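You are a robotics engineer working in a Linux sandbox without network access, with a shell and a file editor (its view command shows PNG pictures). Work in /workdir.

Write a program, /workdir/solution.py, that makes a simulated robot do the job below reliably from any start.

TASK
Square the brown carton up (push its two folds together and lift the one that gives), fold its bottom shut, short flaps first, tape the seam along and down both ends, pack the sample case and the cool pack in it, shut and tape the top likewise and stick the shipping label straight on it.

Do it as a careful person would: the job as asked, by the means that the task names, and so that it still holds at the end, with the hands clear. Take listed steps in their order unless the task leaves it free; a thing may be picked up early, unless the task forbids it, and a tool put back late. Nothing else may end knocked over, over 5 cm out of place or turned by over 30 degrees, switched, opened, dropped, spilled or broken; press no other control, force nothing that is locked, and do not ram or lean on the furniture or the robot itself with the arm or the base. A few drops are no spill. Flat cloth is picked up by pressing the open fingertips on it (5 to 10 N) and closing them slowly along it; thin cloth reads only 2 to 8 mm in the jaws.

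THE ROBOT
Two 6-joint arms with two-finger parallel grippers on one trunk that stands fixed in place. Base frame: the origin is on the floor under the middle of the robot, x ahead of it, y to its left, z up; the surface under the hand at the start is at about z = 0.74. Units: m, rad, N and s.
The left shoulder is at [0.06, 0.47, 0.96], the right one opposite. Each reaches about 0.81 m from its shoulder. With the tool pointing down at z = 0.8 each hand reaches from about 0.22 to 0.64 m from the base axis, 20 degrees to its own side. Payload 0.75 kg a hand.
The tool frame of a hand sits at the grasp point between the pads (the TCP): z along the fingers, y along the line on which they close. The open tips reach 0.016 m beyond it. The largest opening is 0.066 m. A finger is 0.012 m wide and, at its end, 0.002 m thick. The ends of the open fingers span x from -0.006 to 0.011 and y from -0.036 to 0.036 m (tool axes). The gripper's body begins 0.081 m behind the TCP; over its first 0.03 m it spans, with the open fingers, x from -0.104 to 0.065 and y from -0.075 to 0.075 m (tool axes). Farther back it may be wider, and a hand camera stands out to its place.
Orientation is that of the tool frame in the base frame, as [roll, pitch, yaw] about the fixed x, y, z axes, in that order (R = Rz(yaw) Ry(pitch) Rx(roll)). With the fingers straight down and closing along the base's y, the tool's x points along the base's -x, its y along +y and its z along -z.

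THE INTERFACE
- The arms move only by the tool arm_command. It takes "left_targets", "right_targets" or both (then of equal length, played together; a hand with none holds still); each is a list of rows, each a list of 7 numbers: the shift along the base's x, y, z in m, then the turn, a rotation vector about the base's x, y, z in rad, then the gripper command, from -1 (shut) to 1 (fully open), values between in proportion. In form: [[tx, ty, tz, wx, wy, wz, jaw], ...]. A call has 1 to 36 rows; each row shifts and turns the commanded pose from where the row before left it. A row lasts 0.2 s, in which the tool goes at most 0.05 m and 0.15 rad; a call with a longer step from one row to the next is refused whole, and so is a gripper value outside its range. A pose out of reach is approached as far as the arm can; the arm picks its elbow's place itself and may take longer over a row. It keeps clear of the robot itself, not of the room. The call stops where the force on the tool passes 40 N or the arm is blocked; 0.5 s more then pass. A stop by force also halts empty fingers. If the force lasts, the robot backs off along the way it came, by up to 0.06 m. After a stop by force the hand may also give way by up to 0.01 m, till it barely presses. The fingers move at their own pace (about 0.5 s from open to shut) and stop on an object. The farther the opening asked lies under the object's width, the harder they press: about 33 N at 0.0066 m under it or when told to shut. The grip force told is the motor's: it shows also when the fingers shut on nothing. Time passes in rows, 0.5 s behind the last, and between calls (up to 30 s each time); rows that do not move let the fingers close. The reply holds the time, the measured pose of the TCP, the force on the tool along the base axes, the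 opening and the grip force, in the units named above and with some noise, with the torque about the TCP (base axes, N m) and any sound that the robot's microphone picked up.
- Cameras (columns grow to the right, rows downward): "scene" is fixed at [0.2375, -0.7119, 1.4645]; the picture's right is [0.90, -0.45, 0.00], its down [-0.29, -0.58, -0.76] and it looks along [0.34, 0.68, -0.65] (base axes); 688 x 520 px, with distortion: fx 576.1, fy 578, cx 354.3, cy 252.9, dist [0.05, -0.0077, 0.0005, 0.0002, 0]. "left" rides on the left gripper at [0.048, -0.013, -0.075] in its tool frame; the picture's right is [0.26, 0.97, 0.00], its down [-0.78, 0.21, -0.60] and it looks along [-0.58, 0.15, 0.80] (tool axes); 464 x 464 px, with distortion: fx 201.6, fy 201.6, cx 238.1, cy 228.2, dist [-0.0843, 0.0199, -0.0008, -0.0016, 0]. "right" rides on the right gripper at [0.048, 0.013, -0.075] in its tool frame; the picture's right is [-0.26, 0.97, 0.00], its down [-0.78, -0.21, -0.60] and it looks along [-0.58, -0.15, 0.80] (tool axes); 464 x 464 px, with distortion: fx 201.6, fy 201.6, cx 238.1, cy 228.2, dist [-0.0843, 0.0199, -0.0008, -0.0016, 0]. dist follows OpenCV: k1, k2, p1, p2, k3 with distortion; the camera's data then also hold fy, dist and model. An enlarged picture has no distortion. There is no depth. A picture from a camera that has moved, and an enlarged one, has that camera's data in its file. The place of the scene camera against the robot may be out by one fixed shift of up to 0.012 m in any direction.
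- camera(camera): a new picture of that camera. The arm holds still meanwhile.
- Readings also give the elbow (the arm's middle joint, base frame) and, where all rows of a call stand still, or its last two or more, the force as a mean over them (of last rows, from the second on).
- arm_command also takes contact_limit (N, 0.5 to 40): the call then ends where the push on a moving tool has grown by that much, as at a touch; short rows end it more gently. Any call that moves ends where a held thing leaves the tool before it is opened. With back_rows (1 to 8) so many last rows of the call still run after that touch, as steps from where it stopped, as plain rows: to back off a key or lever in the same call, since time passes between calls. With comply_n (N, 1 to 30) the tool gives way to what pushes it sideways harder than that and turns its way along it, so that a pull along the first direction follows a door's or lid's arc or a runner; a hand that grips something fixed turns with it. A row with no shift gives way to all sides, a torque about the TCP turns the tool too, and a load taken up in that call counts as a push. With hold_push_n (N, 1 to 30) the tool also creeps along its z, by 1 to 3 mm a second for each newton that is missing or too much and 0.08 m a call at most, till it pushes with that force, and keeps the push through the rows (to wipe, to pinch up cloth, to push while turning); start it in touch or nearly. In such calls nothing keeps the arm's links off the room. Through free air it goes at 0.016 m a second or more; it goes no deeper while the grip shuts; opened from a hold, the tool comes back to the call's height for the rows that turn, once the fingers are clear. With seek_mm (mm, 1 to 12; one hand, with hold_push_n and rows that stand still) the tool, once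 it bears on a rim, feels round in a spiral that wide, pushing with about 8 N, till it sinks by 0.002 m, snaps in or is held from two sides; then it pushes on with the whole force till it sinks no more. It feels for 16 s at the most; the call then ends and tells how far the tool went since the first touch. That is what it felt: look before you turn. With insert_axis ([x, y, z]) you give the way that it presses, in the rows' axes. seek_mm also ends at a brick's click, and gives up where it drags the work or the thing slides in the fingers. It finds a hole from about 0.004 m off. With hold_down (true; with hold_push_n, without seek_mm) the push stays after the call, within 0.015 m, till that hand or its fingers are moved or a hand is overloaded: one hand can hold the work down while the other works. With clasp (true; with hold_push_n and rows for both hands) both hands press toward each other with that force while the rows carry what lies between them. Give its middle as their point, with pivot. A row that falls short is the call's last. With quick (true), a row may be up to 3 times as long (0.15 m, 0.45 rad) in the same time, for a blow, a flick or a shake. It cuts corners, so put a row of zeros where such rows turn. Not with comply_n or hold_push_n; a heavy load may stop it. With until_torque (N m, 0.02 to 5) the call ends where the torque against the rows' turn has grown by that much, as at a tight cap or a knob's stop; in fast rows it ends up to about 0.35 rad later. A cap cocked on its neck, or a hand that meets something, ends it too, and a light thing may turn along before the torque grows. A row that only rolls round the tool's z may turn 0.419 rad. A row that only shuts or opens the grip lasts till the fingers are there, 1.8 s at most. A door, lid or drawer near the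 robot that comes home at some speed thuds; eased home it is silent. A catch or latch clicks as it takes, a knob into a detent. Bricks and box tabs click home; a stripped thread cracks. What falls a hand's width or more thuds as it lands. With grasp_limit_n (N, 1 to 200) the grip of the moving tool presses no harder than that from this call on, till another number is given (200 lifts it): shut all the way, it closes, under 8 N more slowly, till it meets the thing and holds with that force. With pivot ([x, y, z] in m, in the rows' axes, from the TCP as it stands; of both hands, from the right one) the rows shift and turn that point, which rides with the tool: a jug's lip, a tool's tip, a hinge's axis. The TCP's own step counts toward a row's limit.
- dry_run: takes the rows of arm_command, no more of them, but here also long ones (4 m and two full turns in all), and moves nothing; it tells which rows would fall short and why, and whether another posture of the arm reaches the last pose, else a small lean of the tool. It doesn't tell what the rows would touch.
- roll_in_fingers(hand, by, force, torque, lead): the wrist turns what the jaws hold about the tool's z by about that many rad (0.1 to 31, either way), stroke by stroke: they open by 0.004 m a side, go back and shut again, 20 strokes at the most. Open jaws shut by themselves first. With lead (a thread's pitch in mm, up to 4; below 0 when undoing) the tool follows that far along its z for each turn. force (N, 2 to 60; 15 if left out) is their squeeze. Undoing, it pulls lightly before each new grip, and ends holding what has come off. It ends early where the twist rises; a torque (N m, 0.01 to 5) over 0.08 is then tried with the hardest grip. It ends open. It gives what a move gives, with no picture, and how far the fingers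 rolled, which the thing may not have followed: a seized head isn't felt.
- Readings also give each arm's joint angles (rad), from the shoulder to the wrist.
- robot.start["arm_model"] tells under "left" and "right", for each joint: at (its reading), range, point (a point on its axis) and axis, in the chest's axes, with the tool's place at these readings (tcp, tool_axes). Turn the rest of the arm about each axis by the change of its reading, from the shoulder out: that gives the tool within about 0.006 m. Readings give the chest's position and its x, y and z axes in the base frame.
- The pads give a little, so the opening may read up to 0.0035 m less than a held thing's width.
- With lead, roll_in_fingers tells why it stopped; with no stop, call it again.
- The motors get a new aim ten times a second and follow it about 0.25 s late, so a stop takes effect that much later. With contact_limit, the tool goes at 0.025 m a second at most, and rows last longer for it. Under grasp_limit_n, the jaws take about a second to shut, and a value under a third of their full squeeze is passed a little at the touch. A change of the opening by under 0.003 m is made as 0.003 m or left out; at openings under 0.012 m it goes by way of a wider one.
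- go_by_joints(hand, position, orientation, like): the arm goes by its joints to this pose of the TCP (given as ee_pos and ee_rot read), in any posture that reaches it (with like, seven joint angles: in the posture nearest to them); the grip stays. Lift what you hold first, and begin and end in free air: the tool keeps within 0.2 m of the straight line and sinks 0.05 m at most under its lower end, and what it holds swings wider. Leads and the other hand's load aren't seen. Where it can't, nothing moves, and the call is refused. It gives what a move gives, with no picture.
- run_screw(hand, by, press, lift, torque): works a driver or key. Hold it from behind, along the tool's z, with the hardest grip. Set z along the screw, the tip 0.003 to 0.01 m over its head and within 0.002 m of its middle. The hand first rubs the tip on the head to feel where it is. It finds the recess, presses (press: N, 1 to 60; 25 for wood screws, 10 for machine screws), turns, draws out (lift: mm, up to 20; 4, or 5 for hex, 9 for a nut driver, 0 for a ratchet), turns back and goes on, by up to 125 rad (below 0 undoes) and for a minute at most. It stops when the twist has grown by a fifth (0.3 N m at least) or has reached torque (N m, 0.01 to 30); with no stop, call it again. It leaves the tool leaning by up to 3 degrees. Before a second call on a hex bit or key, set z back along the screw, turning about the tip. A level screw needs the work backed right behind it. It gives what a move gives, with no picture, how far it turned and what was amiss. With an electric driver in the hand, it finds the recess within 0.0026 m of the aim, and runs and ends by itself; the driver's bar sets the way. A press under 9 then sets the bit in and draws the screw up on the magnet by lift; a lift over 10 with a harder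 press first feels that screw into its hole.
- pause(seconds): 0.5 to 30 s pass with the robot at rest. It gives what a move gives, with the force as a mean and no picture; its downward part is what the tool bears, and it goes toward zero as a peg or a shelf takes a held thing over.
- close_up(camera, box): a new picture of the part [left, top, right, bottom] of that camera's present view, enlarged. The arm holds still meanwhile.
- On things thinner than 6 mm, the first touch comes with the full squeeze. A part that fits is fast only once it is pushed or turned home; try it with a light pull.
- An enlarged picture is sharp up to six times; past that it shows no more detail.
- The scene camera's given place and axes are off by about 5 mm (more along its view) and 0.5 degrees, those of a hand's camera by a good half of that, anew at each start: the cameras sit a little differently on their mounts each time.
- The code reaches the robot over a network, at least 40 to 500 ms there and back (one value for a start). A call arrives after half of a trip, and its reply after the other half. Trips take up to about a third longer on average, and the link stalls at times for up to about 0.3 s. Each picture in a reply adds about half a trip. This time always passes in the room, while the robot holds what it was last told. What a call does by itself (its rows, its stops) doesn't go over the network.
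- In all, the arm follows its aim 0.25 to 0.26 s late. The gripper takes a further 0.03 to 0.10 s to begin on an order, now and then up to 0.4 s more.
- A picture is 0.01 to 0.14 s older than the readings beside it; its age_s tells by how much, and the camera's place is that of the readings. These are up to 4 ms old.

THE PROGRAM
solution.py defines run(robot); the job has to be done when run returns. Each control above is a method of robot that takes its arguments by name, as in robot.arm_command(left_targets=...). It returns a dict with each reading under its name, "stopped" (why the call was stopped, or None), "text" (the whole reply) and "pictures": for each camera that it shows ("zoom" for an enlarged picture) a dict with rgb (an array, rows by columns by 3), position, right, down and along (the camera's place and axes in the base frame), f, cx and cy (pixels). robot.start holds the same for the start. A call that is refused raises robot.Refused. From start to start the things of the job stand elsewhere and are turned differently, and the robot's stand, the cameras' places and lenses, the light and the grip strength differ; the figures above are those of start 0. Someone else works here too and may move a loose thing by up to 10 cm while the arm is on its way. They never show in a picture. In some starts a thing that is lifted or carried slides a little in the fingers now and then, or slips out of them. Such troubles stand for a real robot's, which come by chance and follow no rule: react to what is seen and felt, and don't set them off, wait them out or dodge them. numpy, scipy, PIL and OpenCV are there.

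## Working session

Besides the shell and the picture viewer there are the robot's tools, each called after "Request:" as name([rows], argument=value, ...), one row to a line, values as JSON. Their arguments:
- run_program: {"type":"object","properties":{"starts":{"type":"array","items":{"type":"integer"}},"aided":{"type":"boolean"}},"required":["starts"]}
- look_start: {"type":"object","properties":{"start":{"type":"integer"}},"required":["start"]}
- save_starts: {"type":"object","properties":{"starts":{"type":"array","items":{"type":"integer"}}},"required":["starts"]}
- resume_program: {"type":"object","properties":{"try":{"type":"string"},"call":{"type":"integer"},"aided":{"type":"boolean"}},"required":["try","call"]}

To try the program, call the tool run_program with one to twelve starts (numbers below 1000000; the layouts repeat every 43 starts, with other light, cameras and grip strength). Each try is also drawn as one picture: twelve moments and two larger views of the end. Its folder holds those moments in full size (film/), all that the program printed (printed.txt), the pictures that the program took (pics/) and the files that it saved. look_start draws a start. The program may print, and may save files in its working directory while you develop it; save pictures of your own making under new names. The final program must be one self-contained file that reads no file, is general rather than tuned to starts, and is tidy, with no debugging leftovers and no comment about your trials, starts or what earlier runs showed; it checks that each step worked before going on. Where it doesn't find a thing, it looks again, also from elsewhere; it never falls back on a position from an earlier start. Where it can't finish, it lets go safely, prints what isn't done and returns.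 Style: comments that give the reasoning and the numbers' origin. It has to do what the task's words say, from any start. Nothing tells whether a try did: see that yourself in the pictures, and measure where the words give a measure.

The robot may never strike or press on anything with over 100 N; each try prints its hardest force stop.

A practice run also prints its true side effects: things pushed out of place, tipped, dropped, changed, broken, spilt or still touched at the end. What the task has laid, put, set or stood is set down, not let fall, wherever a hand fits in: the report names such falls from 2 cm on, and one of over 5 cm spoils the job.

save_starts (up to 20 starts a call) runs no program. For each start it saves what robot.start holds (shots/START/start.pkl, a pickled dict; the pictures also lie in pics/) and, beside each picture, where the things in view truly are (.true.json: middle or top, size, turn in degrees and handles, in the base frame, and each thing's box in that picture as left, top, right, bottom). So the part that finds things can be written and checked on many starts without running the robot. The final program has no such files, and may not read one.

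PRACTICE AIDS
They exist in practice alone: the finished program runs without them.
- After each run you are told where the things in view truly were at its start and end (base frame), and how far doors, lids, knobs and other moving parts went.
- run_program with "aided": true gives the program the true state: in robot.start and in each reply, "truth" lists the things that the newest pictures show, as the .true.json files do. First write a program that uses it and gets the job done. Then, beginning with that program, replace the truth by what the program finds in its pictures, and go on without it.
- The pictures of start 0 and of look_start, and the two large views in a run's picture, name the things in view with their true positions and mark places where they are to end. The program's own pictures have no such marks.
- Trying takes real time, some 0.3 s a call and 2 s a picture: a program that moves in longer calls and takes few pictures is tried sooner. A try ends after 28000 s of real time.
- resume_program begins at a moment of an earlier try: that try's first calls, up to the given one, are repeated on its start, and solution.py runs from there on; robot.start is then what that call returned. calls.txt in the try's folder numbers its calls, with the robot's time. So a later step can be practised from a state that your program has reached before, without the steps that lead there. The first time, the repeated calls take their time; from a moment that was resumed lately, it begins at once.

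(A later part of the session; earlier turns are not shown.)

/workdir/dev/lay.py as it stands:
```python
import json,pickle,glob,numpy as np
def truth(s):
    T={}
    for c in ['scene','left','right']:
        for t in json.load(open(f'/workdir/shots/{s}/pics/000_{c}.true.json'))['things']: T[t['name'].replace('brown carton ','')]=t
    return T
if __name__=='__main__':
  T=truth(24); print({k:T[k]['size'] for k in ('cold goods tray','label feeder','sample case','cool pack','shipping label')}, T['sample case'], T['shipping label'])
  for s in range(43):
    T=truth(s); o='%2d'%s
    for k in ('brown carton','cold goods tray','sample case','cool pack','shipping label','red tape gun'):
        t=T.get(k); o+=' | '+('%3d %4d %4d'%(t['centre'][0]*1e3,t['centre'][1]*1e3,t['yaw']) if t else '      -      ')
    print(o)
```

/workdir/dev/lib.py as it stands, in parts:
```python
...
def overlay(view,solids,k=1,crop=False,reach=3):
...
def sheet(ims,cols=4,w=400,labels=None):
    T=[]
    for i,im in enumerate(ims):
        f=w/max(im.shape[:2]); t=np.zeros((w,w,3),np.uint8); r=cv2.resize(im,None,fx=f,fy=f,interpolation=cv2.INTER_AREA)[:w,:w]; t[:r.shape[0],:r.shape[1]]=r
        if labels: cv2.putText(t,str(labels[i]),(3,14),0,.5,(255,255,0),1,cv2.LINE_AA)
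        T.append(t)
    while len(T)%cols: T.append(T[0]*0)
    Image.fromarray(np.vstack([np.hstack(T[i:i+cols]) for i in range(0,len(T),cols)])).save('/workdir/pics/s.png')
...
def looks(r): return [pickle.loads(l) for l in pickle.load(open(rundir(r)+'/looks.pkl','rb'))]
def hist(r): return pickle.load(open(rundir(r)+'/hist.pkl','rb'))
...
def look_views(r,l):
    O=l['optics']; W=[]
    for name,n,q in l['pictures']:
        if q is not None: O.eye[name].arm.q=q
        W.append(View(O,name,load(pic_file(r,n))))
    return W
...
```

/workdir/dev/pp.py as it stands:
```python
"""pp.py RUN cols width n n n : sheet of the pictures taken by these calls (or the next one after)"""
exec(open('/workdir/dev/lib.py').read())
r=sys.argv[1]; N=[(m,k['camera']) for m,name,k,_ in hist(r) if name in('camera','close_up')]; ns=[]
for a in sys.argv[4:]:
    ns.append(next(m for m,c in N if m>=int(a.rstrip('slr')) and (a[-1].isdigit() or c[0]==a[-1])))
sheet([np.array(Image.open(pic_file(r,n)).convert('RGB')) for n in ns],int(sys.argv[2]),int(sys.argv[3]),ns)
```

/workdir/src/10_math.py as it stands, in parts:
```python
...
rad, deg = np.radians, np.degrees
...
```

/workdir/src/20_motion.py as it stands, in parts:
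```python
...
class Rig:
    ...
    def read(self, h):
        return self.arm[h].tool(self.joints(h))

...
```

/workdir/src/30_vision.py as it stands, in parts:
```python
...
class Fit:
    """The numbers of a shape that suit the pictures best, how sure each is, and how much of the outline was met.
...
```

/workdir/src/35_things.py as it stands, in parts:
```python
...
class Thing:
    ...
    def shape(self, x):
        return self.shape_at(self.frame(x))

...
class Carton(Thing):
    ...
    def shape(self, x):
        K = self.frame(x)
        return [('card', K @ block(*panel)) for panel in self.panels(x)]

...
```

```bash
cd /workdir && cat dev/lib.py; cat dev/n3.py; python3 dev/n3.py 095_start1094 left 570 595; python3 dev/n3.py 095_start1094 right 570 595
```

```text
import pickle,sys,glob,json,time
from PIL import Image
for f in sorted(glob.glob('/workdir/src/[1-8]*.py')): exec(open(f).read())
np.set_printoptions(precision=2, suppress=True, linewidth=200)
sys.path.insert(0,'/workdir/dev')
from lay import truth
def states(run):
    S=pickle.load(open(f'/workdir/runs/{run}/states.pkl','rb')); return {k:pickle.loads(v) for k,v in S.items()}
def P_(v): return Pose(*v[1:])
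def raw(rep,h): return Pose(rep[h+'_ee_pos'], Rotation.from_euler('xyz', rep[h+'_ee_rot']).as_matrix())
def load(f):
    c=json.load(open(f[:-4]+'.json')); c={k:(np.array(v) if isinstance(v,list) else v) for k,v in c.items()}
    c['rgb']=np.array(Image.open(f).convert('RGB')); return c
def shot(s): return pickle.load(open(f'/workdir/shots/{s}/start.pkl','rb'))
ST=shot(0)
TOLD={h:raw(ST,h).inv()@given_pose(ST['pictures'][h]) for h in HANDS}
def optics_of(st):
    arms={h:Arm(h) for h in HANDS}
    for h,a in arms.items(): a.q=np.delete(st[h+'_joint angles'],2); a.goal=raw(st,h).but(jaw=1)
    O=Optics(arms,{h:raw(st,h).inv()@given_pose(st['pictures'][h]) for h in HANDS})
    for n,p in st['pictures'].items(): View(O,n,p)
    return O
def run_views(run,O=None):
    """all pictures of a run: (call number, View, reply before)"""
    S=states(run); H=pickle.load(open(f'/workdir/runs/{run}/hist.pkl','rb')); n0=max(S)-len(H)
    if O is None: O=optics_of({**S[0]['reply'],'pictures':{n:load(f'/workdir/runs/{run}/pics/000_{n}.png') for n in ('scene','left','right')}})
    F=[f for f in sorted(glob.glob(f'/workdir/runs/{run}/pics/*.png')) if '/000_' not in f]; out=[]
    for i,(name,k,r) in enumerate(H):
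        if name in('camera','close_up'):
            f=F.pop(0); st=S[n0+i]
            for h in HANDS: O.eye[h].arm.q=np.delete(st['reply'][h+'_joint angles'],2)
            w=View(O,k['camera'],load(f)); w.n=n0+i+1; w.T=S[n0+i+1]['T']; w.file=f; w.reply=st['reply']; out.append(w)
    return O,out
def overlay(view,solids,k=1,crop=False,reach=3):
    im=cv2.resize((view.rgb*175).clip(0,255).astype(np.uint8),None,fx=k,fy=k)
    col,w,uv,out=view.outline(solids)
    for c in set(col):
        m=col==c; off,j=view.edges(c,uv[m],out[m],reach)
        for p,o,jj in zip(uv[m],off,j):
            cv2.circle(im,tuple((((p+.5)*k-.5)*8).astype(int).tolist()),9,(0,255,0) if abs(o)<2.5 else (255,0,255) if jj else (80,80,255),-1,cv2.LINE_AA,3)
    if crop and len(uv):
        c=(uv.min(0)+uv.max(0))/2*k; h=(uv.max(0)-uv.min(0)).max()*k*.6+8; im=cv2.getRectSubPix(im,(int(2*h),int(2*h)),tuple(map(float,c)))
    return im
def sheet(ims,cols=4,w=400,labels=None):
    T=[]
    for i,im in enumerate(ims):
        f=w/max(im.shape[:2]); t=np.zeros((w,w,3),np.uint8); r=cv2.resize(im,None,fx=f,fy=f,interpolation=cv2.INTER_AREA)[:w,:w]; t[:r.shape[0],:r.shape[1]]=r
        if labels: cv2.putText(t,str(labels[i]),(3,14),0,.5,(255,255,0),1,cv2.LINE_AA)
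        T.append(t)
    while len(T)%cols: T.append(T[0]*0)
    Image.fromarray(np.vstack([np.hstack(T[i:i+cols]) for i in range(0,len(T),cols)])).save('/workdir/pics/s.png')
PAL=dict(dim=(70,70,70),black=(0,0,0),card=(190,140,70),roll=(255,255,0),orange=(255,100,0),red=(200,0,0),blue=(0,100,255),white=(255,255,255))
def classes(view):
    im=np.full(view.rgb.shape,160,np.uint8)
    for k,c in PAL.items(): im[view.masks[k]>0]=c
    return im
def calibrated(s,pin=True):
    O,W=run_views(f'069_start{s}'); t=W[-1].T['brown carton']; g=V(*t['centre'][:2],rad(t['yaw']),rad(2))
    for h in HANDS:
        o=np.median([Fit(lambda v:fingers(w.carrier@Pose(v,np.eye(3)),.066),ZERO,[.003]*3,[w],(12,8,5,3,3),True).x for w in W if w.eye.name==h],0); O.eye[h].mount=O.eye[h].told.but(shift=-o)
    O.learn(Fit(tube,g,[1e-3,1e-3,.005,1e-4],W[:1]+W[3:],(30,30,20,12,8,5,3,3)))
    for w in W: w.place()
    return O,W
def crop(w,p,half,im=None):
    uv,d=w.project(np.asarray(p)[None]); h=half*w.f[0]/d[0]
    return cv2.resize(cv2.getRectSubPix((w.rgb*175).clip(0,255).astype(np.uint8) if im is None else im,(int(2*h),int(2*h)),tuple(map(float,uv[0]))),(400,400),interpolation=cv2.INTER_CUBIC)
import types
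def register():
    m=sys.modules.setdefault('sol',types.ModuleType('sol'))
    for k,v in list(globals().items()):
        if isinstance(v,type): setattr(m,k,v)
register()
def rundir(r): return glob.glob('/workdir/runs/'+r+'*')[0]
def looks(r): return [pickle.loads(l) for l in pickle.load(open(rundir(r)+'/looks.pkl','rb'))]
def hist(r): return pickle.load(open(rundir(r)+'/hist.pkl','rb'))
def state(r,i): return pickle.loads(pickle.load(open(rundir(r)+'/states.pkl','rb'))[i])
def pic_file(r,n):
    """file of the picture taken by call n"""
    F=[f for f in sorted(glob.glob(rundir(r)+'/pics/*.png'),key=lambda f:int(f.split('/')[-1].split('_')[0])) if '/000_' not in f]
    N=[m for m,name,k,_ in hist(r) if name in('camera','close_up')]
    return F[len(F)-len(N)+N.index(n)]
def look_views(r,l):
    O=l['optics']; W=[]
    for name,n,q in l['pictures']:
        if q is not None: O.eye[name].arm.q=q
        W.append(View(O,name,load(pic_file(r,n))))
    return W
def job(r,i):
    b=Job.__new__(Job); b.__dict__.update(state(r,i)); return b
exec(open('/workdir/dev/lib.py').read())
run,h,a,b=sys.argv[1],sys.argv[2],*map(int,sys.argv[3:5])
for n,name,k,r in hist(run):
    if a<=n<=b and h+'_joint angles' in r:
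        print(n,name,len(k.get(h+'_targets',[])),np.delete(r[h+'_joint angles'],2),np.array(r[h+'_ee_pos']), np.round(k.get('like',[]),2))
570 arm_command 1 [ 1.32  0.84  1.23 -0.98  0.74  1.48] [ 0.32 -0.1   0.83] []
571 arm_command 6 [ 1.31  0.85  1.23 -0.98  0.74  1.5 ] [ 0.33 -0.1   0.83] []
572 pause 0 [ 1.31  0.85  1.23 -0.98  0.74  1.49] [ 0.33 -0.1   0.83] []
573 arm_command 0 [ 1.31  0.85  1.23 -0.98  0.74  1.49] [ 0.33 -0.1   0.83] []
574 arm_command 0 [ 1.31  0.85  1.23 -0.98  0.74  1.49] [ 0.33 -0.1   0.83] []
578 arm_command 0 [ 1.31  0.85  1.23 -0.98  0.74  1.49] [ 0.33 -0.1   0.83] []
579 arm_command 0 [ 1.31  0.85  1.23 -0.98  0.74  1.49] [ 0.33 -0.1   0.83] []
580 arm_command 0 [ 1.31  0.85  1.23 -0.98  0.74  1.49] [ 0.33 -0.1   0.83] []
581 arm_command 0 [ 1.31  0.85  1.23 -0.98  0.74  1.49] [ 0.33 -0.1   0.83] []
582 arm_command 0 [ 1.31  0.85  1.23 -0.98  0.74  1.49] [ 0.33 -0.1   0.83] []
583 arm_command 0 [ 1.31  0.85  1.23 -0.98  0.74  1.49] [ 0.33 -0.1   0.83] []
584 arm_command 0 [ 1.31  0.85  1.23 -0.98  0.74  1.49] [ 0.33 -0.1   0.83] []
585 arm_command 0 [ 1.31  0.85  1.23 -0.98  0.74  1.49] [ 0.33 -0.1   0.83] []
586 arm_command 0 [ 1.31  0.85  1.23 -0.98  0.74  1.49] [ 0.33 -0.1   0.83] []
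587 arm_command 0 [ 1.31  0.85  1.23 -0.98  0.74  1.49] [ 0.33 -0.1   0.83] []
588 arm_command 0 [ 1.31  0.85  1.23 -0.98  0.74  1.49] [ 0.33 -0.1   0.83] []
589 arm_command 16 [ 1.38  0.65  1.17 -0.82  0.94  1.27] [ 0.29 -0.1   0.95] []
590 arm_command 35 [0.76 0.52 1.83 1.66 0.55 1.09] [0.38 0.02 0.87] []
594 arm_command 36 [1.04 0.27 1.65 0.16 0.64 0.15] [0.31 0.   0.97] []
595 arm_command 6 [ 1.08  0.31  1.72  0.01  0.49 -0.01] [ 0.31 -0.    0.93] []
570 arm_command 1 [0.58 0.62 1.49 0.29 0.91 0.5 ] [ 0.46 -0.15  0.82] []
571 arm_command 0 [0.58 0.62 1.49 0.29 0.91 0.5 ] [ 0.46 -0.15  0.82] []
572 pause 0 [0.58 0.62 1.48 0.29 0.91 0.5 ] [ 0.46 -0.15  0.82] []
573 arm_command 14 [0.57 0.48 1.24 0.24 1.29 0.6 ] [ 0.47 -0.15  0.96] []
574 arm_command 16 [-0.04  0.14  2.3   1.19  1.13  0.82] [ 0.36 -0.31  0.91] []
578 arm_command 1 [0.02 0.21 2.32 1.29 1.05 0.75] [ 0.37 -0.3   0.89] []
579 arm_command 1 [0.04 0.21 2.32 1.29 1.05 0.78] [ 0.37 -0.29  0.89] []
580 arm_command 1 [0.03 0.2  2.32 1.29 1.05 0.75] [ 0.37 -0.29  0.89] []
581 arm_command 5 [0.12 0.14 2.28 1.28 1.01 0.88] [ 0.37 -0.27  0.91] []
582 arm_command 3 [0.2  0.11 2.25 1.25 0.95 1.  ] [ 0.37 -0.25  0.92] []
583 arm_command 3 [0.29 0.12 2.2  1.21 0.89 1.1 ] [ 0.37 -0.23  0.92] []
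584 arm_command 3 [0.37 0.15 2.17 1.2  0.82 1.17] [ 0.37 -0.2   0.91] []
585 arm_command 3 [0.43 0.19 2.13 1.17 0.77 1.22] [ 0.37 -0.19  0.9 ] []
586 arm_command 3 [0.46 0.23 2.12 1.16 0.72 1.22] [ 0.37 -0.18  0.88] []
587 arm_command 3 [0.48 0.27 2.11 1.14 0.68 1.24] [ 0.37 -0.18  0.87] []
588 arm_command 3 [0.48 0.28 2.11 1.12 0.67 1.25] [ 0.37 -0.18  0.86] []
589 arm_command 0 [0.48 0.28 2.11 1.12 0.67 1.25] [ 0.37 -0.18  0.86] []
590 arm_command 0 [0.48 0.28 2.11 1.12 0.68 1.25] [ 0.37 -0.18  0.86] []
594 arm_command 0 [0.48 0.28 2.11 1.12 0.68 1.25] [ 0.37 -0.18  0.86] []
595 arm_command 0 [0.48 0.28 2.1  1.12 0.68 1.25] [ 0.37 -0.18  0.86] []
```

```bash
cd /workdir && cat dev/debug.py; sed -n 20,85p src/50_carton.py
```

```text
# ======== debug harness
import sys, pickle, time, types, os, io, traceback
np.set_printoptions(precision=3, suppress=True, linewidth=200)
_m=sys.modules.setdefault('sol',types.ModuleType('sol'))
def _register():
    for k,v in list(globals().items()):
        if isinstance(v,type) and k[0].isupper() and v.__module__==Pose.__module__ and k!='Rotation': setattr(_m,k,v)
    for v in list(vars(_m).values()):
        if isinstance(v,type): v.__module__='sol'
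def mm(v): return re.sub(r' +',' ',str(np.round(np.asarray(v)*1e3).astype(int))).replace('[ ','[')
def ints(v): return re.sub(r' +',' ',str(np.round(np.asarray(v)).astype(int))).replace('[ ','[')
NAMES={'carton':'brown carton','tape gun':'red tape gun'}
class DJob(Job):
    verbose=False; moved=None
    def __init__(s,robot):
        s.n=0; s.T={}; s.fresh={}; s.npic=0; s.hist=[]; s.note(robot.start); super().__init__(robot)
    def note(s,r):
        if r.get('truth') is not None and (r.get('truth') or not s.fresh):
            s.fresh={t['name'].replace('brown carton ',''):t for t in r['truth']}; s.T.update(s.fresh)
    def state(s): return {k:v for k,v in s.__dict__.items() if k not in('robot','hist','verbose')}|{'reply':{k:v for k,v in s.reply.items() if k!='pictures'}}
    def call(s,name,**k):
        r=super().call(name,**k); s.n+=1; s.note(r)
        s.hist.append((s.n,name,k,{a:b for a,b in r.items() if a not in('pictures','truth')}))
        if name in('camera','close_up'): s.npic+=1
        why=(r.get('stopped') or '')+' '.join(l for l in r['text'].split('\n') if 'out of reach' in l)
        if why and 'as was asked' not in why: print('  STOP',s.n,why[:160])
        for l in r['text'].split('\n'):
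            if 'heard' in l and 'rip' not in l: print('  [%d]'%s.n,l[:100])
        return r
    def move(s,ways,*a,**k):
        r=super().move(ways,*a,**k)
        if s.verbose and k.get('step')!=.048: s.show('mv',['right'] if 'right' in ways and s.arm['right'].held else list(ways))
        return r
    def errors(s,thing):
        t=s.T.get(NAMES.get(thing.name,thing.name))
        if not t: return ''
        if thing is s.carton:
            if thing.stance=='tube': return 'e%s %.1f'%(mm(thing.x[:2]-t['centre'][:2]),deg(wrap(thing.x[2]-rad(t['yaw']))))+' | '+s.flaps()
            try: l,r=[V(*s.T[k+' wall']['centre']) for k in HANDS]
            except KeyError: return ''
            return 'e%s %.1f'%(mm(thing.pose.p-(l+r)/2),deg(wrap(thing.x[2]-np.arctan2(*(r-l)[1::-1]),np.pi)))+' | '+s.flaps()
        return 'e%s %.1f'%(mm(thing.pose.p-t['centre']),deg(wrap(thing.x[2]-rad(t['yaw']+90*(thing is s.label)),np.pi)))
    def flaps(s):
        o=''
        for k,t in sorted(s.T.items()):
            if 'now' in t and abs(t['now'])>=1 and k not in ('right wall','left wall'): o+=''.join(w[0] for w in k.split()[:2])+':%d '%(t['now'] if k!='back wall' else 180-t['now'])
        return o
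    def measure(s,thing,views,*a,**k):
        t=s.T.get(NAMES.get(thing.name,thing.name))
        if t and thing.seen and thing is not s.carton and norm(thing.x[:2]-t['centre'][:2])>.03: s.moved!=thing.name and setattr(s,'moved',thing.name) is None and print('  MOVED',thing.name,mm(V(*t['centre'][:2])-thing.x[:2]))
        x0=thing.x.copy(); was=thing.seen
        FITS.clear(); t0=time.process_time(); ok=super().measure(thing,views,*a,**k); f=FITS[-1] if FITS else None
        x=thing.x
        if ok and was and norm(x[:2]-x0[:2])>.03: print('  JUMP',thing.name,mm(x[:2]-x0[:2]))
        print('  [%d] %s %s %s'%(s.n,'saw' if ok else 'MISSED',thing.name,''.join(w.eye.name[0] for w in views)),' '.join('%.2f/%d'%(f.share,f.met) for f in FITS),
              (mm(x[:2])+' %.0f '%deg(x[2])+(ints(deg(x[3:8]))+' ' if thing is s.carton else '')+s.errors(thing)) if ok else '')
        LOOKS.append(pickle.dumps(dict(n=s.n,ok=ok,thing=thing,fit=f,pictures=[(w.eye.name,w.n,w.q) for w in views],optics=s.optics,T=s.T)))
        return ok
    def view(s,name):
        w=super().view(name); w.n=s.n; return w
    def rate(s,h,way,skip=(),bend=None):
        r=super().rate(h,way,skip,bend); s.last_rate=getattr(s,'last_rate',[])[-30:]+[r[0]]; return r
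    def approach(s,thing,origin,cameras=CAMERAS,bend=None,**o):
        c=super().approach(thing,origin,cameras,bend,**o)
        print('  approach',{h[0]:(k,int(100*s.rate(h,[origin()@p for p in o[h][k]],[thing],bend)[0])) for h,k in c.items()}); return c
    def roller(s):
        a=s.arm['right']; T=s.read('right'); G=T@a.held[1].inv(); K=s.carton.rim
        o='est%s s%.0f'%(mm(K.inv()@(G@Gun.roller)),deg(np.arctan2(G.R[0,0],-G.R[2,0])))
        g=s.fresh.get('red tape gun')
        try:
            c=V(*g['centre']); d=unit(V(*g['handles'][0])-c); w=-T.R[:,2]; w=unit(w-d*(w@d)); e=np.cross(w,d); u=-.984*d+.178*e; v=-.178*d-.984*e
            l,r=[V(*s.T[k+' wall']['centre']) for k in HANDS]; Kt=Pose((l+r)/2+HEIGHT/2*Z,K.R)
            o+=' true%s s%.0f'%(mm(Kt.inv()@(c+Gun.roller[0]*u+Gun.roller[1]*v)),deg(np.arctan2(u[0],-u[2])))+' o%.0f/%.0f'%(deg(np.arcsin(u@K.R[:,1])),deg(np.arcsin(G.R[:,0]@K.R[:,1])))
        except (KeyError,TypeError): pass
        return o+' T%.2f w%.0f'%(s.twist('right'),1e3*s.width('right'))
    def measure_held(s,h,*a,**k):
        ok=super().measure_held(h,*a,**k); f=FITS[-1]; th,g=s.arm[h].held
        print('  [%d] held %.2f/%d d%s %s'%(s.n,f.share,f.met,mm(f.x[:3]),ints(deg(f.x[3:]))),s.roller() if th is s.gun else ''); return ok
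    def see_label(s,e,*a):
        r=super().see_label(e,*a); f=FITS[-1]; print('  [%d] LABEL %.2f/%d'%(s.n,f.share,f.met),mm(f.x[:3]),deg(f.x[3:]).round(1),'dyaw %.1f'%deg(r.yaw-e.yaw) if r else ''); return r
    def roll_on_wall(s,*a):
        n=len(s.hist); r=super().roll_on_wall(*a); print('  [%d] WALL %.1f tw%.0f sh%s rips%d b%s'%(s.n,r[0],r[1],mm(r[2]),sum('rip' in l for x in s.hist[n:] for l in x[3]['text'].split('\n') if 'heard' in l),mm(s.bias)),s.roller()); return r
    def find_wall(s,*a):
        r=super().find_wall(*a); print('  [%d] FOUND idle%.2f'%(s.n,r),s.roller()); return r
    def recover(s):
        print('  RETRY',s.n,np.round(getattr(s,'last_rate',[])[-4:],2)); s.show(); s.pic(); v=s.verbose; s.verbose=False; super().recover(); s.verbose=v
    def pic(s,cam='scene'): return s.call('camera',camera=cam)['pictures'][cam]
    def zoom_at(s,p,half=0.2):
        c=SCENE[0]; d=np.asarray(p)-c['position']; z=d@c['along']
        u=c['cx']+c['f']*(d@c['right'])/z; v=c['cy']+c['f']*(d@c['down'])/z; w=half*c['f']/z
        try: s.call('close_up',camera='scene',box=[int(b) for b in (max(0,u-w*1.33),max(0,v-w),min(688,u+w*1.33),min(520,v+w))])
        except s.robot.Refused: pass
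    def show(s,tag='',hands=HANDS):
        o='  [%d] %s'%(s.n,tag)
        if hands==['right'] and s.arm['right'].held and s.arm['right'].held[0] is s.gun: return print(o,s.roller(),'rip'*s.heard('rip'))
        for h in hands:
            r=s.read(h); g=s.goal(h); o+=' |%s%s e%s F%s w%.0f'%(h[0],mm(r.p),mm(r.p-g.p),ints(s.reply[h+'_contact_force']),1e3*s.width(h))
        c=s.fresh.get('brown carton')
        print(o,('C%s y%d t%s '%(mm(c['centre']),c['yaw'],c['tilt'])+s.flaps()) if c else '')
FITS=[]; LOOKS=[]; SCENE=[]
_fit=Fit.__init__
def _init(self,*a,**k): _fit(self,*a,**k); FITS.append(self)
Fit.__init__=_init
RESUME=None; UNTIL=99; VERBOSE=(); SNAP=(6,7,8,11,12,14,16)
def extra(b):
    if UNTIL<99: return
    b.rest(*HANDS); rim=b.carton.rim
    for h,end in (('right',1),('left',1),('right',-1)):
        target=rim@V(end*.108,0,-.045); best=None
        for tilt,az,roll,d in product((35,45,55,65),range(-80,81,20),(0,180,90,-90),(.14,.18)):
            pose=gaze(target,d,lean(tilt,az+(180 if end>0 else 0))@rz(rad(roll)))
            m,q=b.rate(h,[pose]); g=b.gaps([b.cloud(h,q,OPEN)])[0]
            if m>.1 and g>.015:
                sc=np.sin(rad(tilt))*np.cos(rad(az))
                if best is None or sc>best[0]: best=(sc,pose,q)
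        if best:
            b.travel(h,best[1],best[2]); b.view(h); print('wall picture',h,end,b.n,round(best[0],2)); b.rest(h)
    b.zoom_at(rim@V(-.108,0,-.05),.08)
def run(robot):
    cv2.setNumThreads(1); sys.stdout=open('log.txt','w',buffering=1); _register(); states={}; first=0
    if RESUME:
        old=pickle.load(open(f'/workdir/runs/{RESUME[0]}/states.pkl','rb')); first=RESUME[1]
        states={k:v for k,v in old.items() if k=='scene' or k<first}; SCENE.append(old['scene'])
        b=DJob.__new__(DJob); b.__dict__.update(pickle.loads(old[first])); b.robot=robot; b.hist=[]; b.npic=0
    else:
        b=DJob(robot); SCENE.append({k:v for k,v in robot.start['pictures']['scene'].items() if k!='rgb'})
    states['scene']=SCENE[0]; t0=time.time()
    try:
        for i,(what,step) in enumerate(b.steps()):
            if i<first: continue
            states[i]=pickle.dumps(b.state()); print('== %d %s (call %d, t %.0f, real %.0f)'%(i,what,b.n,b.reply['t'],time.time()-t0))
            if i>=UNTIL: break
            b.verbose=i in VERBOSE
            if not b.attempt(what,step) and (step!=b.return_gun or b.arm['right'].held): b.verbose=False; b.give_up(); raise Trouble('gave up')
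            b.verbose=False
            if i in SNAP: b.zoom_at(b.carton.pose.p,.15)
        else:
            states[i+1]=pickle.dumps(b.state()); print('== %d ALL DONE (call %d, t %.0f, real %.0f)'%(i+1,b.n,b.reply['t'],time.time()-t0))
        extra(b)
    except Trouble as e:
        print('TROUBLE',b.n,e,np.round(getattr(b,'last_rate',[])[-6:],2)); b.show(); b.pic(); b.pic('left'); b.pic('right')
    except Exception: print('CRASH',traceback.format_exc()[-900:])
    finally:
        pickle.dump(b.hist,open('hist.pkl','wb')); pickle.dump(states,open('states.pkl','wb')); pickle.dump(LOOKS,open('looks.pkl','wb'))
    return tip_at(V(x, 0, z), rx(rad(roll)) @ lean(tilt, 0, -1), SHUT, force * V(1, 0, -0.2))


def claw_at(x, z, push=ZERO):
    """The outer finger of the open right hand at the right fold. It leans, as the fold opens only under an edge."""
    R = lean(22, 180) @ rz(-SQUARE)
    return tip_at(V(x, 0, z) - 0.033 * R[:, 1] * np.sign(R[0, 1]), R, OPEN, push)


def lifting(hinge, corner, slide=0, squeeze=0, down=0, beyond=0):
    """The claw on the arc of the right fold: it pushes toward the left fold, and along the wall to stay hooked in."""
    wall = V(np.cos(rad(corner)), 0, np.sin(rad(corner)))
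    x, _, z = hinge + slide * X + (WIDTH + beyond) * wall
    return claw_at(x, z, -squeeze * unit(LENGTH * X + WIDTH * wall) - down * wall)


def squaring_ways(slide, corner):
    """The ways that each hand may take if the carton slides this far to make room for the left one."""
    stops = ((-0.12, 0.09, corner), (-0.118, 0.002, corner), (slide - 0.115, 0.016, 92), (slide - 0.13, 0.05, 90), (slide - 0.17, 0.12, 86))
    outside = lifting(HINGE + 0.02 * X, corner)
    return dict(left={roll: [left_stop(roll, *stop) for stop in stops] for roll in (0, -16, 16)},
                right={0: [outside.but(shift=0.08 * Z), outside.but(shift=-0.007 * Z), lifting(HINGE, max(corner, 40)),
                           lifting(HINGE, 92, slide), lifting(HINGE, 134, slide)]})


def turning_path(start, end, corners, lift):
    """Poses from one stance to another; in between, the corners keep so far off the table, and clear of the trunk."""
    between = [start.toward(end, f) for f in np.linspace(0, 1, 7)]
    return [start] + [pose.but(shift=V(max(0, TRUNK_FRONT - x), 0, TABLE + lift - z))
                      for pose in between for x, _, z in [(pose @ corners).min(0)]] + [end]


class CartonWork(Cell):

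    def take_stock(self):
        """After a mishap, see from several sides which state the carton is in."""
        carton, views, fits = self.carton, [self.view(name) for name in CAMERAS], []
        for h in HANDS:
            if not self.arm[h].held:
                views += filter(None, [self.view_from_elsewhere(h, carton.pose.p, 0.35)])
                self.rest(h)
        for state in carton.variants():
            carton.state = state
            fits.append((self.measure(carton, views), carton.state))
        # A later variant has more freedom, so it has to fit clearly better.
        best = max(share for share, _ in fits)
        carton.state = next(state for share, state in fits if share >= best - 0.03)
        if best:
            carton.former = []

    def clearance(self, spots):
        """How far the carton would be from the other things at these spots; what is lower than 15 mm does not count."""
        outline = np.vstack([corners for _, corners in self.carton.shape(self.carton.x)])
        low, high = [f(self.carton.spot.inv() @ outline, 0) for f in (np.min, np.max)]
        rim = V(*[(x, y, 0.015) for x in np.linspace(low[0], high[0], 7) for y in np.linspace(low[1], high[1], 7)])
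        return self.gaps([(spot @ rim, np.zeros(len(rim))) for spot in spots], [self.carton]).min()

    def squaring_room(self, spot):
        """The margin that the hands have for squaring the carton at a spot, and the slide that gives it."""
        if self.gaps([(spot @ V((-0.118, 0, 0.015), (-0.13, 0, 0.015)), np.zeros(2))], [self.carton])[0] < 0.005:
            return -1, 0        # the left fingertips would not get down to the table
        return max(((min(max(self.rate(h, [spot @ pose for pose in way], [self.carton])[0] for way in ways.values())
                         for h, ways in squaring_ways(slide, deg(self.carton.x[3])).items()), slide) for slide in (0.08, 0.11, 0.04, 0)),
                   key=lambda t: min(t[0], 0.12))

    def lay_out(self):
```

```bash
cd /workdir && python3 dev/pp.py 095_start1094 3 500 575 576 577 591 592 593; python3 - <<'E'
exec(open('/workdir/dev/lib.py').read())
for n,name,k,r in hist('095_start1094'):
    if 586<=n<=590: print(n,name,{a:b for a,b in k.items() if 'targets' not in a}, r['text'][:600].replace('\n',' | '))
E
```

```text
586 arm_command {} t: 840.6 | left_ee_pos: [0.3273, -0.1019, 0.8332] | left_ee_rot: [3.114, 0.819, 2.664] | left_contact_force: [1.7, -1.9, 26.6] | left_wrist_torque: [0.74, 0.39, 0.41] | left_grip_width: 0.0 | left_gripper_force: 19.9 | left_joint angles: [1.311, 0.846, 0.0, 1.225, -0.983, 0.737, 1.492] | left_elbow: [0.1281, 0.2151, 1.1139] | right_ee_pos: [0.3736, -0.1801, 0.8846] | right_ee_rot: [-3.122, -0.774, 1.48] | right_contact_force: [-2.4, -1.0, 6.3] | right_wrist_torque: [0.07, 0.04, 0.11] | right_grip_width: 0.0 | right_gripper_force: 18.8 | right_joint angles: [0.459, 0.232, 0.0, 2.119, 1.161, 0.721, 1.223] | right_elbow: [0.174
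587 arm_command {} t: 841.8 | left_ee_pos: [0.3273, -0.1019, 0.8332] | left_ee_rot: [3.114, 0.819, 2.664] | left_contact_force: [1.9, -2.1, 27.5] | left_wrist_torque: [0.8, 0.4, 0.43] | left_grip_width: 0.0 | left_gripper_force: 19.9 | left_joint angles: [1.311, 0.846, 0.0, 1.225, -0.983, 0.737, 1.492] | left_elbow: [0.1281, 0.2151, 1.1139] | right_ee_pos: [0.3732, -0.178, 0.8671] | right_ee_rot: [-3.122, -0.729, 1.476] | right_contact_force: [-2.1, 0.4, 6.4] | right_wrist_torque: [0.14, 0.08, 0.07] | right_grip_width: 0.0 | right_gripper_force: 18.6 | right_joint angles: [0.482, 0.269, 0.0, 2.114, 1.14, 0.677, 1.237] | right_elbow: [0.181, -0
588 arm_command {} t: 843.0 | left_ee_pos: [0.3274, -0.1019, 0.8332] | left_ee_rot: [3.114, 0.819, 2.664] | left_contact_force: [3.3, -4.6, 24.0] | left_wrist_torque: [0.85, 0.34, 0.56] | left_grip_width: 0.0 | left_gripper_force: 19.7 | left_joint angles: [1.311, 0.846, 0.0, 1.225, -0.983, 0.737, 1.492] | left_elbow: [0.1281, 0.2151, 1.1139] | right_ee_pos: [0.3729, -0.1782, 0.8624] | right_ee_rot: [-3.121, -0.714, 1.482] | right_contact_force: [-2.8, 0.7, 14.7] | right_wrist_torque: [0.17, -0.09, -0.14] | right_grip_width: 0.0 | right_gripper_force: 18.6 | right_joint angles: [0.485, 0.279, 0.0, 2.108, 1.124, 0.672, 1.248] | right_elbow: [0.
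589 arm_command {} t: 846.8 | left_ee_pos: [0.2936, -0.1033, 0.9513] | left_ee_rot: [3.11, 0.822, 2.655] | left_contact_force: [1.4, -1.1, -3.8] | left_wrist_torque: [-0.08, -0.02, -0.13] | left_grip_width: 0.0 | left_gripper_force: 19.4 | left_joint angles: [1.375, 0.654, 0.0, 1.166, -0.817, 0.937, 1.274] | left_elbow: [0.1051, 0.2442, 1.1623] | right_ee_pos: [0.3729, -0.1783, 0.8624] | right_ee_rot: [-3.122, -0.712, 1.485] | right_contact_force: [-4.0, 0.0, 17.5] | right_wrist_torque: [0.11, -0.11, -0.1] | right_grip_width: 0.0 | right_gripper_force: 18.5 | right_joint angles: [0.485, 0.279, 0.0, 2.107, 1.119, 0.674, 1.248] | right_elbow: [0
590 arm_command {} t: 854.7 | left_ee_pos: [0.3846, 0.0217, 0.8712] | left_ee_rot: [3.067, -0.974, -1.344] | left_contact_force: [1.2, -0.7, 1.2] | left_wrist_torque: [0.1, -0.08, 0.06] | left_grip_width: 0.0 | left_gripper_force: 19.9 | left_joint angles: [0.756, 0.515, 0.0, 1.826, 1.66, 0.55, 1.091] | left_elbow: [0.2051, 0.3331, 1.1919] | right_ee_pos: [0.3729, -0.1783, 0.8624] | right_ee_rot: [-3.122, -0.712, 1.487] | right_contact_force: [-3.5, -1.0, 17.9] | right_wrist_torque: [0.12, -0.07, -0.07] | right_grip_width: 0.0 | right_gripper_force: 17.9 | right_joint angles: [0.485, 0.279, 0.0, 2.107, 1.119, 0.675, 1.248] | right_elbow: [0.18
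```

View /workdir/pics/s.png

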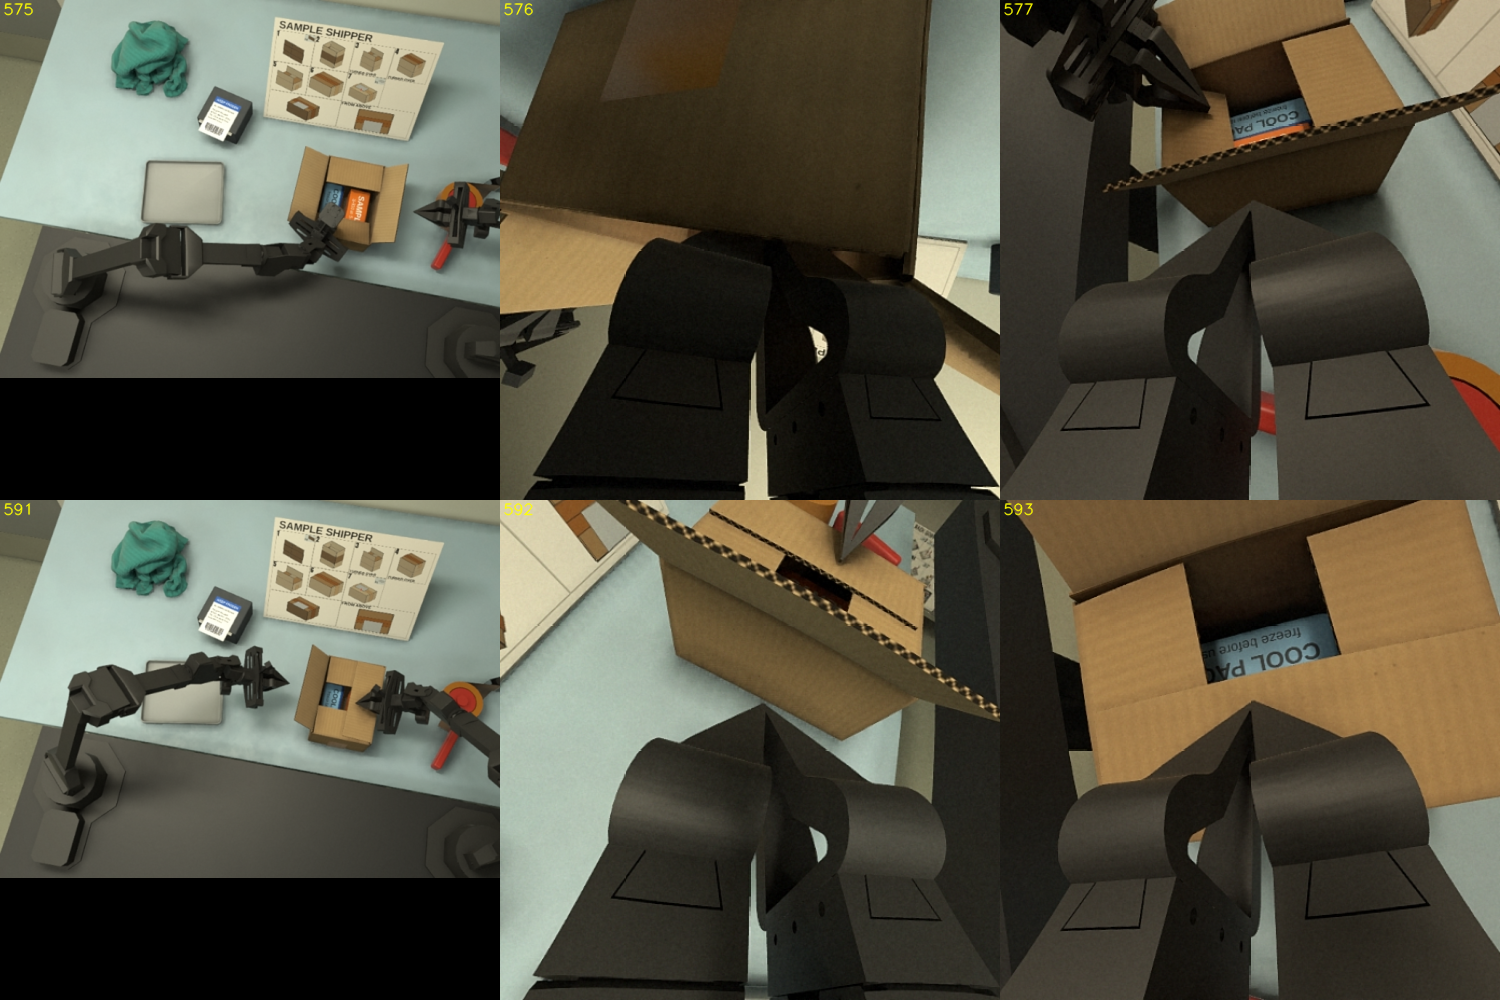

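```bash
cd /workdir && cat src/35_things.py | sed -n 1,175p
```

```text
# ---------------------------------------------------------------- the things
# Sizes in m, measured in pictures of them.

BOARD = 0.0036
LENGTH, WIDTH, HEIGHT = 0.21, 0.145, 0.101      # the carton's inside
FLAP, SLIT = 0.073, 0.0035
NEAR, FAR, LEFT, RIGHT = range(4)               # its walls and flaps, with x along the seam and z out of the upper end
OUTWARD = (-X, X, Y, -Y)
REACH = (V(LENGTH, LENGTH, WIDTH, WIDTH) + BOARD) / 2       # from its middle to the middle of each wall
SQUARE = np.pi / 2
CUBE = V(*[(x, y, z) for x in (-1, 1) for y in (-1, 1) for z in (-1, 1)])


def block(middle, half, axes=np.eye(3)):
    return middle + (CUBE * half) @ axes


def drum(u, v, radius, low, high):
    a = np.arange(24) * np.pi / 12
    return np.vstack([np.column_stack([u + radius * np.cos(a), v + radius * np.sin(a), np.full(24, w)]) for w in (low, high)])


def fingers(tool, width):
    """The last 25 mm of both fingers."""
    sections = ((TIP, (-0.0012, 0.0088), 0.002), (TIP - 0.025, (-0.006, 0.0147), 0.0094))
    return [('black', tool @ V(*[(x, s * (width / 2 + y), z) for z, xs, thick in sections for x in xs for y in (0, thick)]))
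            for s in (1, -1)]


class Thing:
    """A rigid thing that lies on the table. x holds its place and yaw, and for some things more."""
    level = TABLE           # the height of its frame
    turns = rad(np.arange(-180, 180, 20))       # the turns from its last yaw that a search tries
    loose = V(0.02, 0.02, 0.15)         # how far x may have changed since it was last seen
    solids, boxes = [], []              # in its own axes: what it looks like, and what the hands must keep out of
    least_share = 0.6       # of its outline that has to be met
    thickness = 0           # between the fingers

    def __init__(self, name):
        self.name, self.x, self.seen = name, np.zeros(len(self.loose)), False

    def frame(self, x):
        return placed(x[0], x[1], self.level, x[2])

    @property
    def pose(self):
        return self.frame(self.x)

    def put(self, pose):
        self.x = np.r_[pose.p[:2], pose.yaw, self.x[3:]]

    def shape(self, x):
        return self.shape_at(self.frame(x))

    def shape_at(self, pose):
        return [(colour, pose @ corners) for colour, corners in self.solids]

    def bounds(self):
        return [(self.pose @ Pose(V(*middle), np.eye(3)), V(*half)) for middle, half in self.boxes]


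class Item(Thing):
    """A box with rounded edges; x also holds the height of what it lies on."""
    turns = rad(np.arange(-80, 90, 20))
    loose = V(0.02, 0.02, 0.15, 0.002)

    def __init__(self, name, colour, size, radius):
        super().__init__(name)
        self.half, self.thickness = V(*size) / 2, size[1]
        self.x[3] = TABLE + 0.004
        bulges = ((1, 0, 0), (0, 1, 0), (0, 0, 1), (1, 1, 0), (1, 0, 1), (0, 1, 1))
        self.solids = [(colour, np.vstack([CUBE * (self.half - 0.0006 - radius + radius * unit(d)) for d in bulges]))]
        self.boxes = [(ZERO, self.half)]

    def frame(self, x):
        return placed(x[0], x[1], x[3] + self.half[2], x[2])


class Gun(Thing):
    """Axes: x from the handle to the roller, y to the blade's side, z along the roller."""
    level = TABLE + 0.029
    roller = V(0.1415, -0.0505, 0)
    least_share, thickness = 0.74, 0.022
    solids = [('red', np.vstack([block(V(-0.0885, -0.017, 0), (0.0635, *half)) for half in ((0.009, 0.0135), (0.011, 0.0115))])),
              ('red', drum(0.037, 0.009, 0.0355, 0.0235, 0.0245)), ('roll', drum(0.037, 0.009, 0.053, -0.024, 0.0245))]
    boxes = [((-0.089, -0.017, -0.006), (0.065, 0.012, 0.023)), ((0.027, 0.009, 0), (0.063, 0.054, 0.029)),
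             ((0.115, -0.04, 0), (0.04, 0.024, 0.029))]


class Label(Thing):
    """x runs from the bar code to the blue heading. In a hand that end droops."""
    solids = [('blue', block(V(0.0485, 0, 0), (0.0095, 0.0385, 1e-4))), ('white', block(V(-0.009, 0, 0), (0.048, 0.0385, 1e-4)))]
    boxes = [((0, 0, -0.015), (0.057, 0.038, 0.02))]
    least_share = 0.5


class FedLabel(Label):
    """Still on its feeder, which the bar code's end overhangs."""
    level = TABLE + 0.0746
    boxes = [((0.026, 0, -0.0375), (0.06, 0.06, 0.0375)), (ZERO, (0.057, 0.038, 0.001))]


class Carton(Thing):
    """x also holds the angle between a long and a short wall, and how far the upper and the lower flaps are folded in.
    It lies as a 'tube' on a long wall, stands on the 'legs' of its open flaps, lies on an 'end' or stands 'upright';
    that is the same as turned 'over', but for which end counts as the upper one."""
    turns = rad(np.arange(-75, 76, 15))
    loose = np.r_[0.02, 0.02, 0.15, rad(0.3), np.full(8, rad(0.2))]
    least_share = 0.7

    def __init__(self, name):
        super().__init__(name)
        self.stance, self.x[2:4] = 'tube', (-SQUARE, rad(2))
        self.former = []        # while it is being turned: the state that it may fall back into

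    @property
    def state(self):
        return self.stance, self.x, self.loose

    @state.setter
    def state(self, state):
        self.stance, self.x, self.loose = state

    def variants(self):
        """The states that a step which went wrong may have left."""
        states = self.former + [self.state]
        if self.stance == 'tube':
            changes = [dict(corner=(corner, 20)) for corner in (2, 40, 85)]
        elif self.stance == 'end' or self.former:
            changes = []
        else:
            short = np.maximum(self.upper[:LEFT], 75)
            changes = [dict(upper=(upper, 20)) for upper in (self.upper, (*short, *self.upper[LEFT:]), (*short, 45, 45))]
        for change in changes:
            self.expect(**change)
            states.append(self.state)
        return states

    def expect(self, stance=None, corner=None, upper=None, lower=None):
        """Angles are given in degrees, as what is expected and by how much that may be off."""
        self.stance, self.x, self.loose = stance or self.stance, self.x.copy(), self.loose.copy()
        for part, angles in ((slice(3, 4), corner), (slice(4, 8), upper), (slice(8, 12), lower)):
            if angles is not None:
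                self.x[part], self.loose[part] = rad(angles[0]), rad(angles[1])

    def frame(self, x, stance=None):
        spot, stance = placed(x[0], x[1], TABLE, x[2]), stance or self.stance
        if stance == 'tube':       # here x and y are the middle of the lower wall, and the bottom end faces the robot
            return spot @ Pose(V(WIDTH / 2 * np.cos(x[3]), 0, BOARD + WIDTH / 2 * np.sin(x[3])), rx(SQUARE))
        if stance == 'end':
            return spot @ Pose((LENGTH / 2 + BOARD) * Z, ry(-SQUARE))
        if stance == 'over':
            return spot @ Pose((HEIGHT + BOARD) / 2 * Z, ry(np.pi))
        return spot.but(shift=(HEIGHT / 2 + (FLAP if stance == 'legs' else BOARD / 2)) * Z)

    @property
    def spot(self):
        return placed(self.x[0], self.x[1], TABLE, self.x[2])

    @property
    def rim(self):
        """The middle between the hinges of the upper long flaps."""
        return self.pose.but(shift=HEIGHT / 2 * Z)

    @property
    def upper(self):
        return deg(self.x[4:8])

    def panels(self, x):
        across = V(np.cos(x[3]), np.sin(x[3]), 0)
        walls = [(s * LENGTH / 2 * X, across, WIDTH, s * np.cross(across, Z), HEIGHT / 2 - BOARD) for s in (-1, 1)]
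        walls += [(s * WIDTH / 2 * across, X, LENGTH, s * Y, HEIGHT / 2) for s in (1, -1)]
        for (middle, along, length, out, half), *angles in zip(walls, x[4:8], x[8:12]):
            middle = middle + out * BOARD / 2
            yield middle, V(length / 2, BOARD / 2, half), V(along, out, Z)
```

```bash
cd /workdir && cat > /tmp/a.py <<'E'
exec(open('/workdir/dev/lib.py').read())
r='095_start1094'
L=[l for l in looks(r) if l['n'] in (593,)]
for l in L:
    W=look_views(r,l); th=l['thing']; print(th.x.round(3), deg(th.x[3:]).round(), deg(th.loose).round(1), th.least_share)
    f=Fit(th.shape,th.x,th.loose,W,(20,12,8,5,3,3)); print(f.share,f.met,f.x[:2],deg(f.x[2:]).round())
    print({k:(v.get('now'),v['centre']) for k,v in l['T'].items() if 'flap' in k or 'wall' in k})
    sheet([overlay(w,th.shape(f.x),2,True) for w in W],3,500)
E
python3 /tmp/a.py
```

```text
[ 0.39 -0.15 -0.07  1.62  1.92  1.47 -1.04  1.57  1.57  1.57  1.57  1.57] [ 93. 110.  84. -60.  90.  90.  90.  90.  90.] [1.1 1.1 8.6 1.  5.  5.  5.  5.  0.5 0.5 0.5 0.5] 0.7
0.6091205211726385 187 [ 0.38 -0.15] [ -4.  92. 110.  84. -55.  90.  90.  90.  90.  90.]
{'back wall': (92.6, [0.384, -0.074, 0.792]), 'left wall': (87.4, [0.489, -0.156, 0.792]), 'front top flap': (90.3, [0.382, -0.186, 0.843]), 'left top flap': (90.0, [0.452, -0.155, 0.839]), 'back top flap': (-42.4, [0.386, -0.05, 0.87]), 'front bottom flap': (90.0, [0.382, -0.186, 0.742]), 'left bottom flap': (89.7, [0.452, -0.155, 0.745]), 'back bottom flap': (90.0, [0.382, -0.111, 0.742]), 'right top flap': (90.0, [0.312, -0.142, 0.839]), 'right wall': (87.4, [0.275, -0.141, 0.792]), 'right bottom flap': (89.7, [0.312, -0.142, 0.745])}
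```

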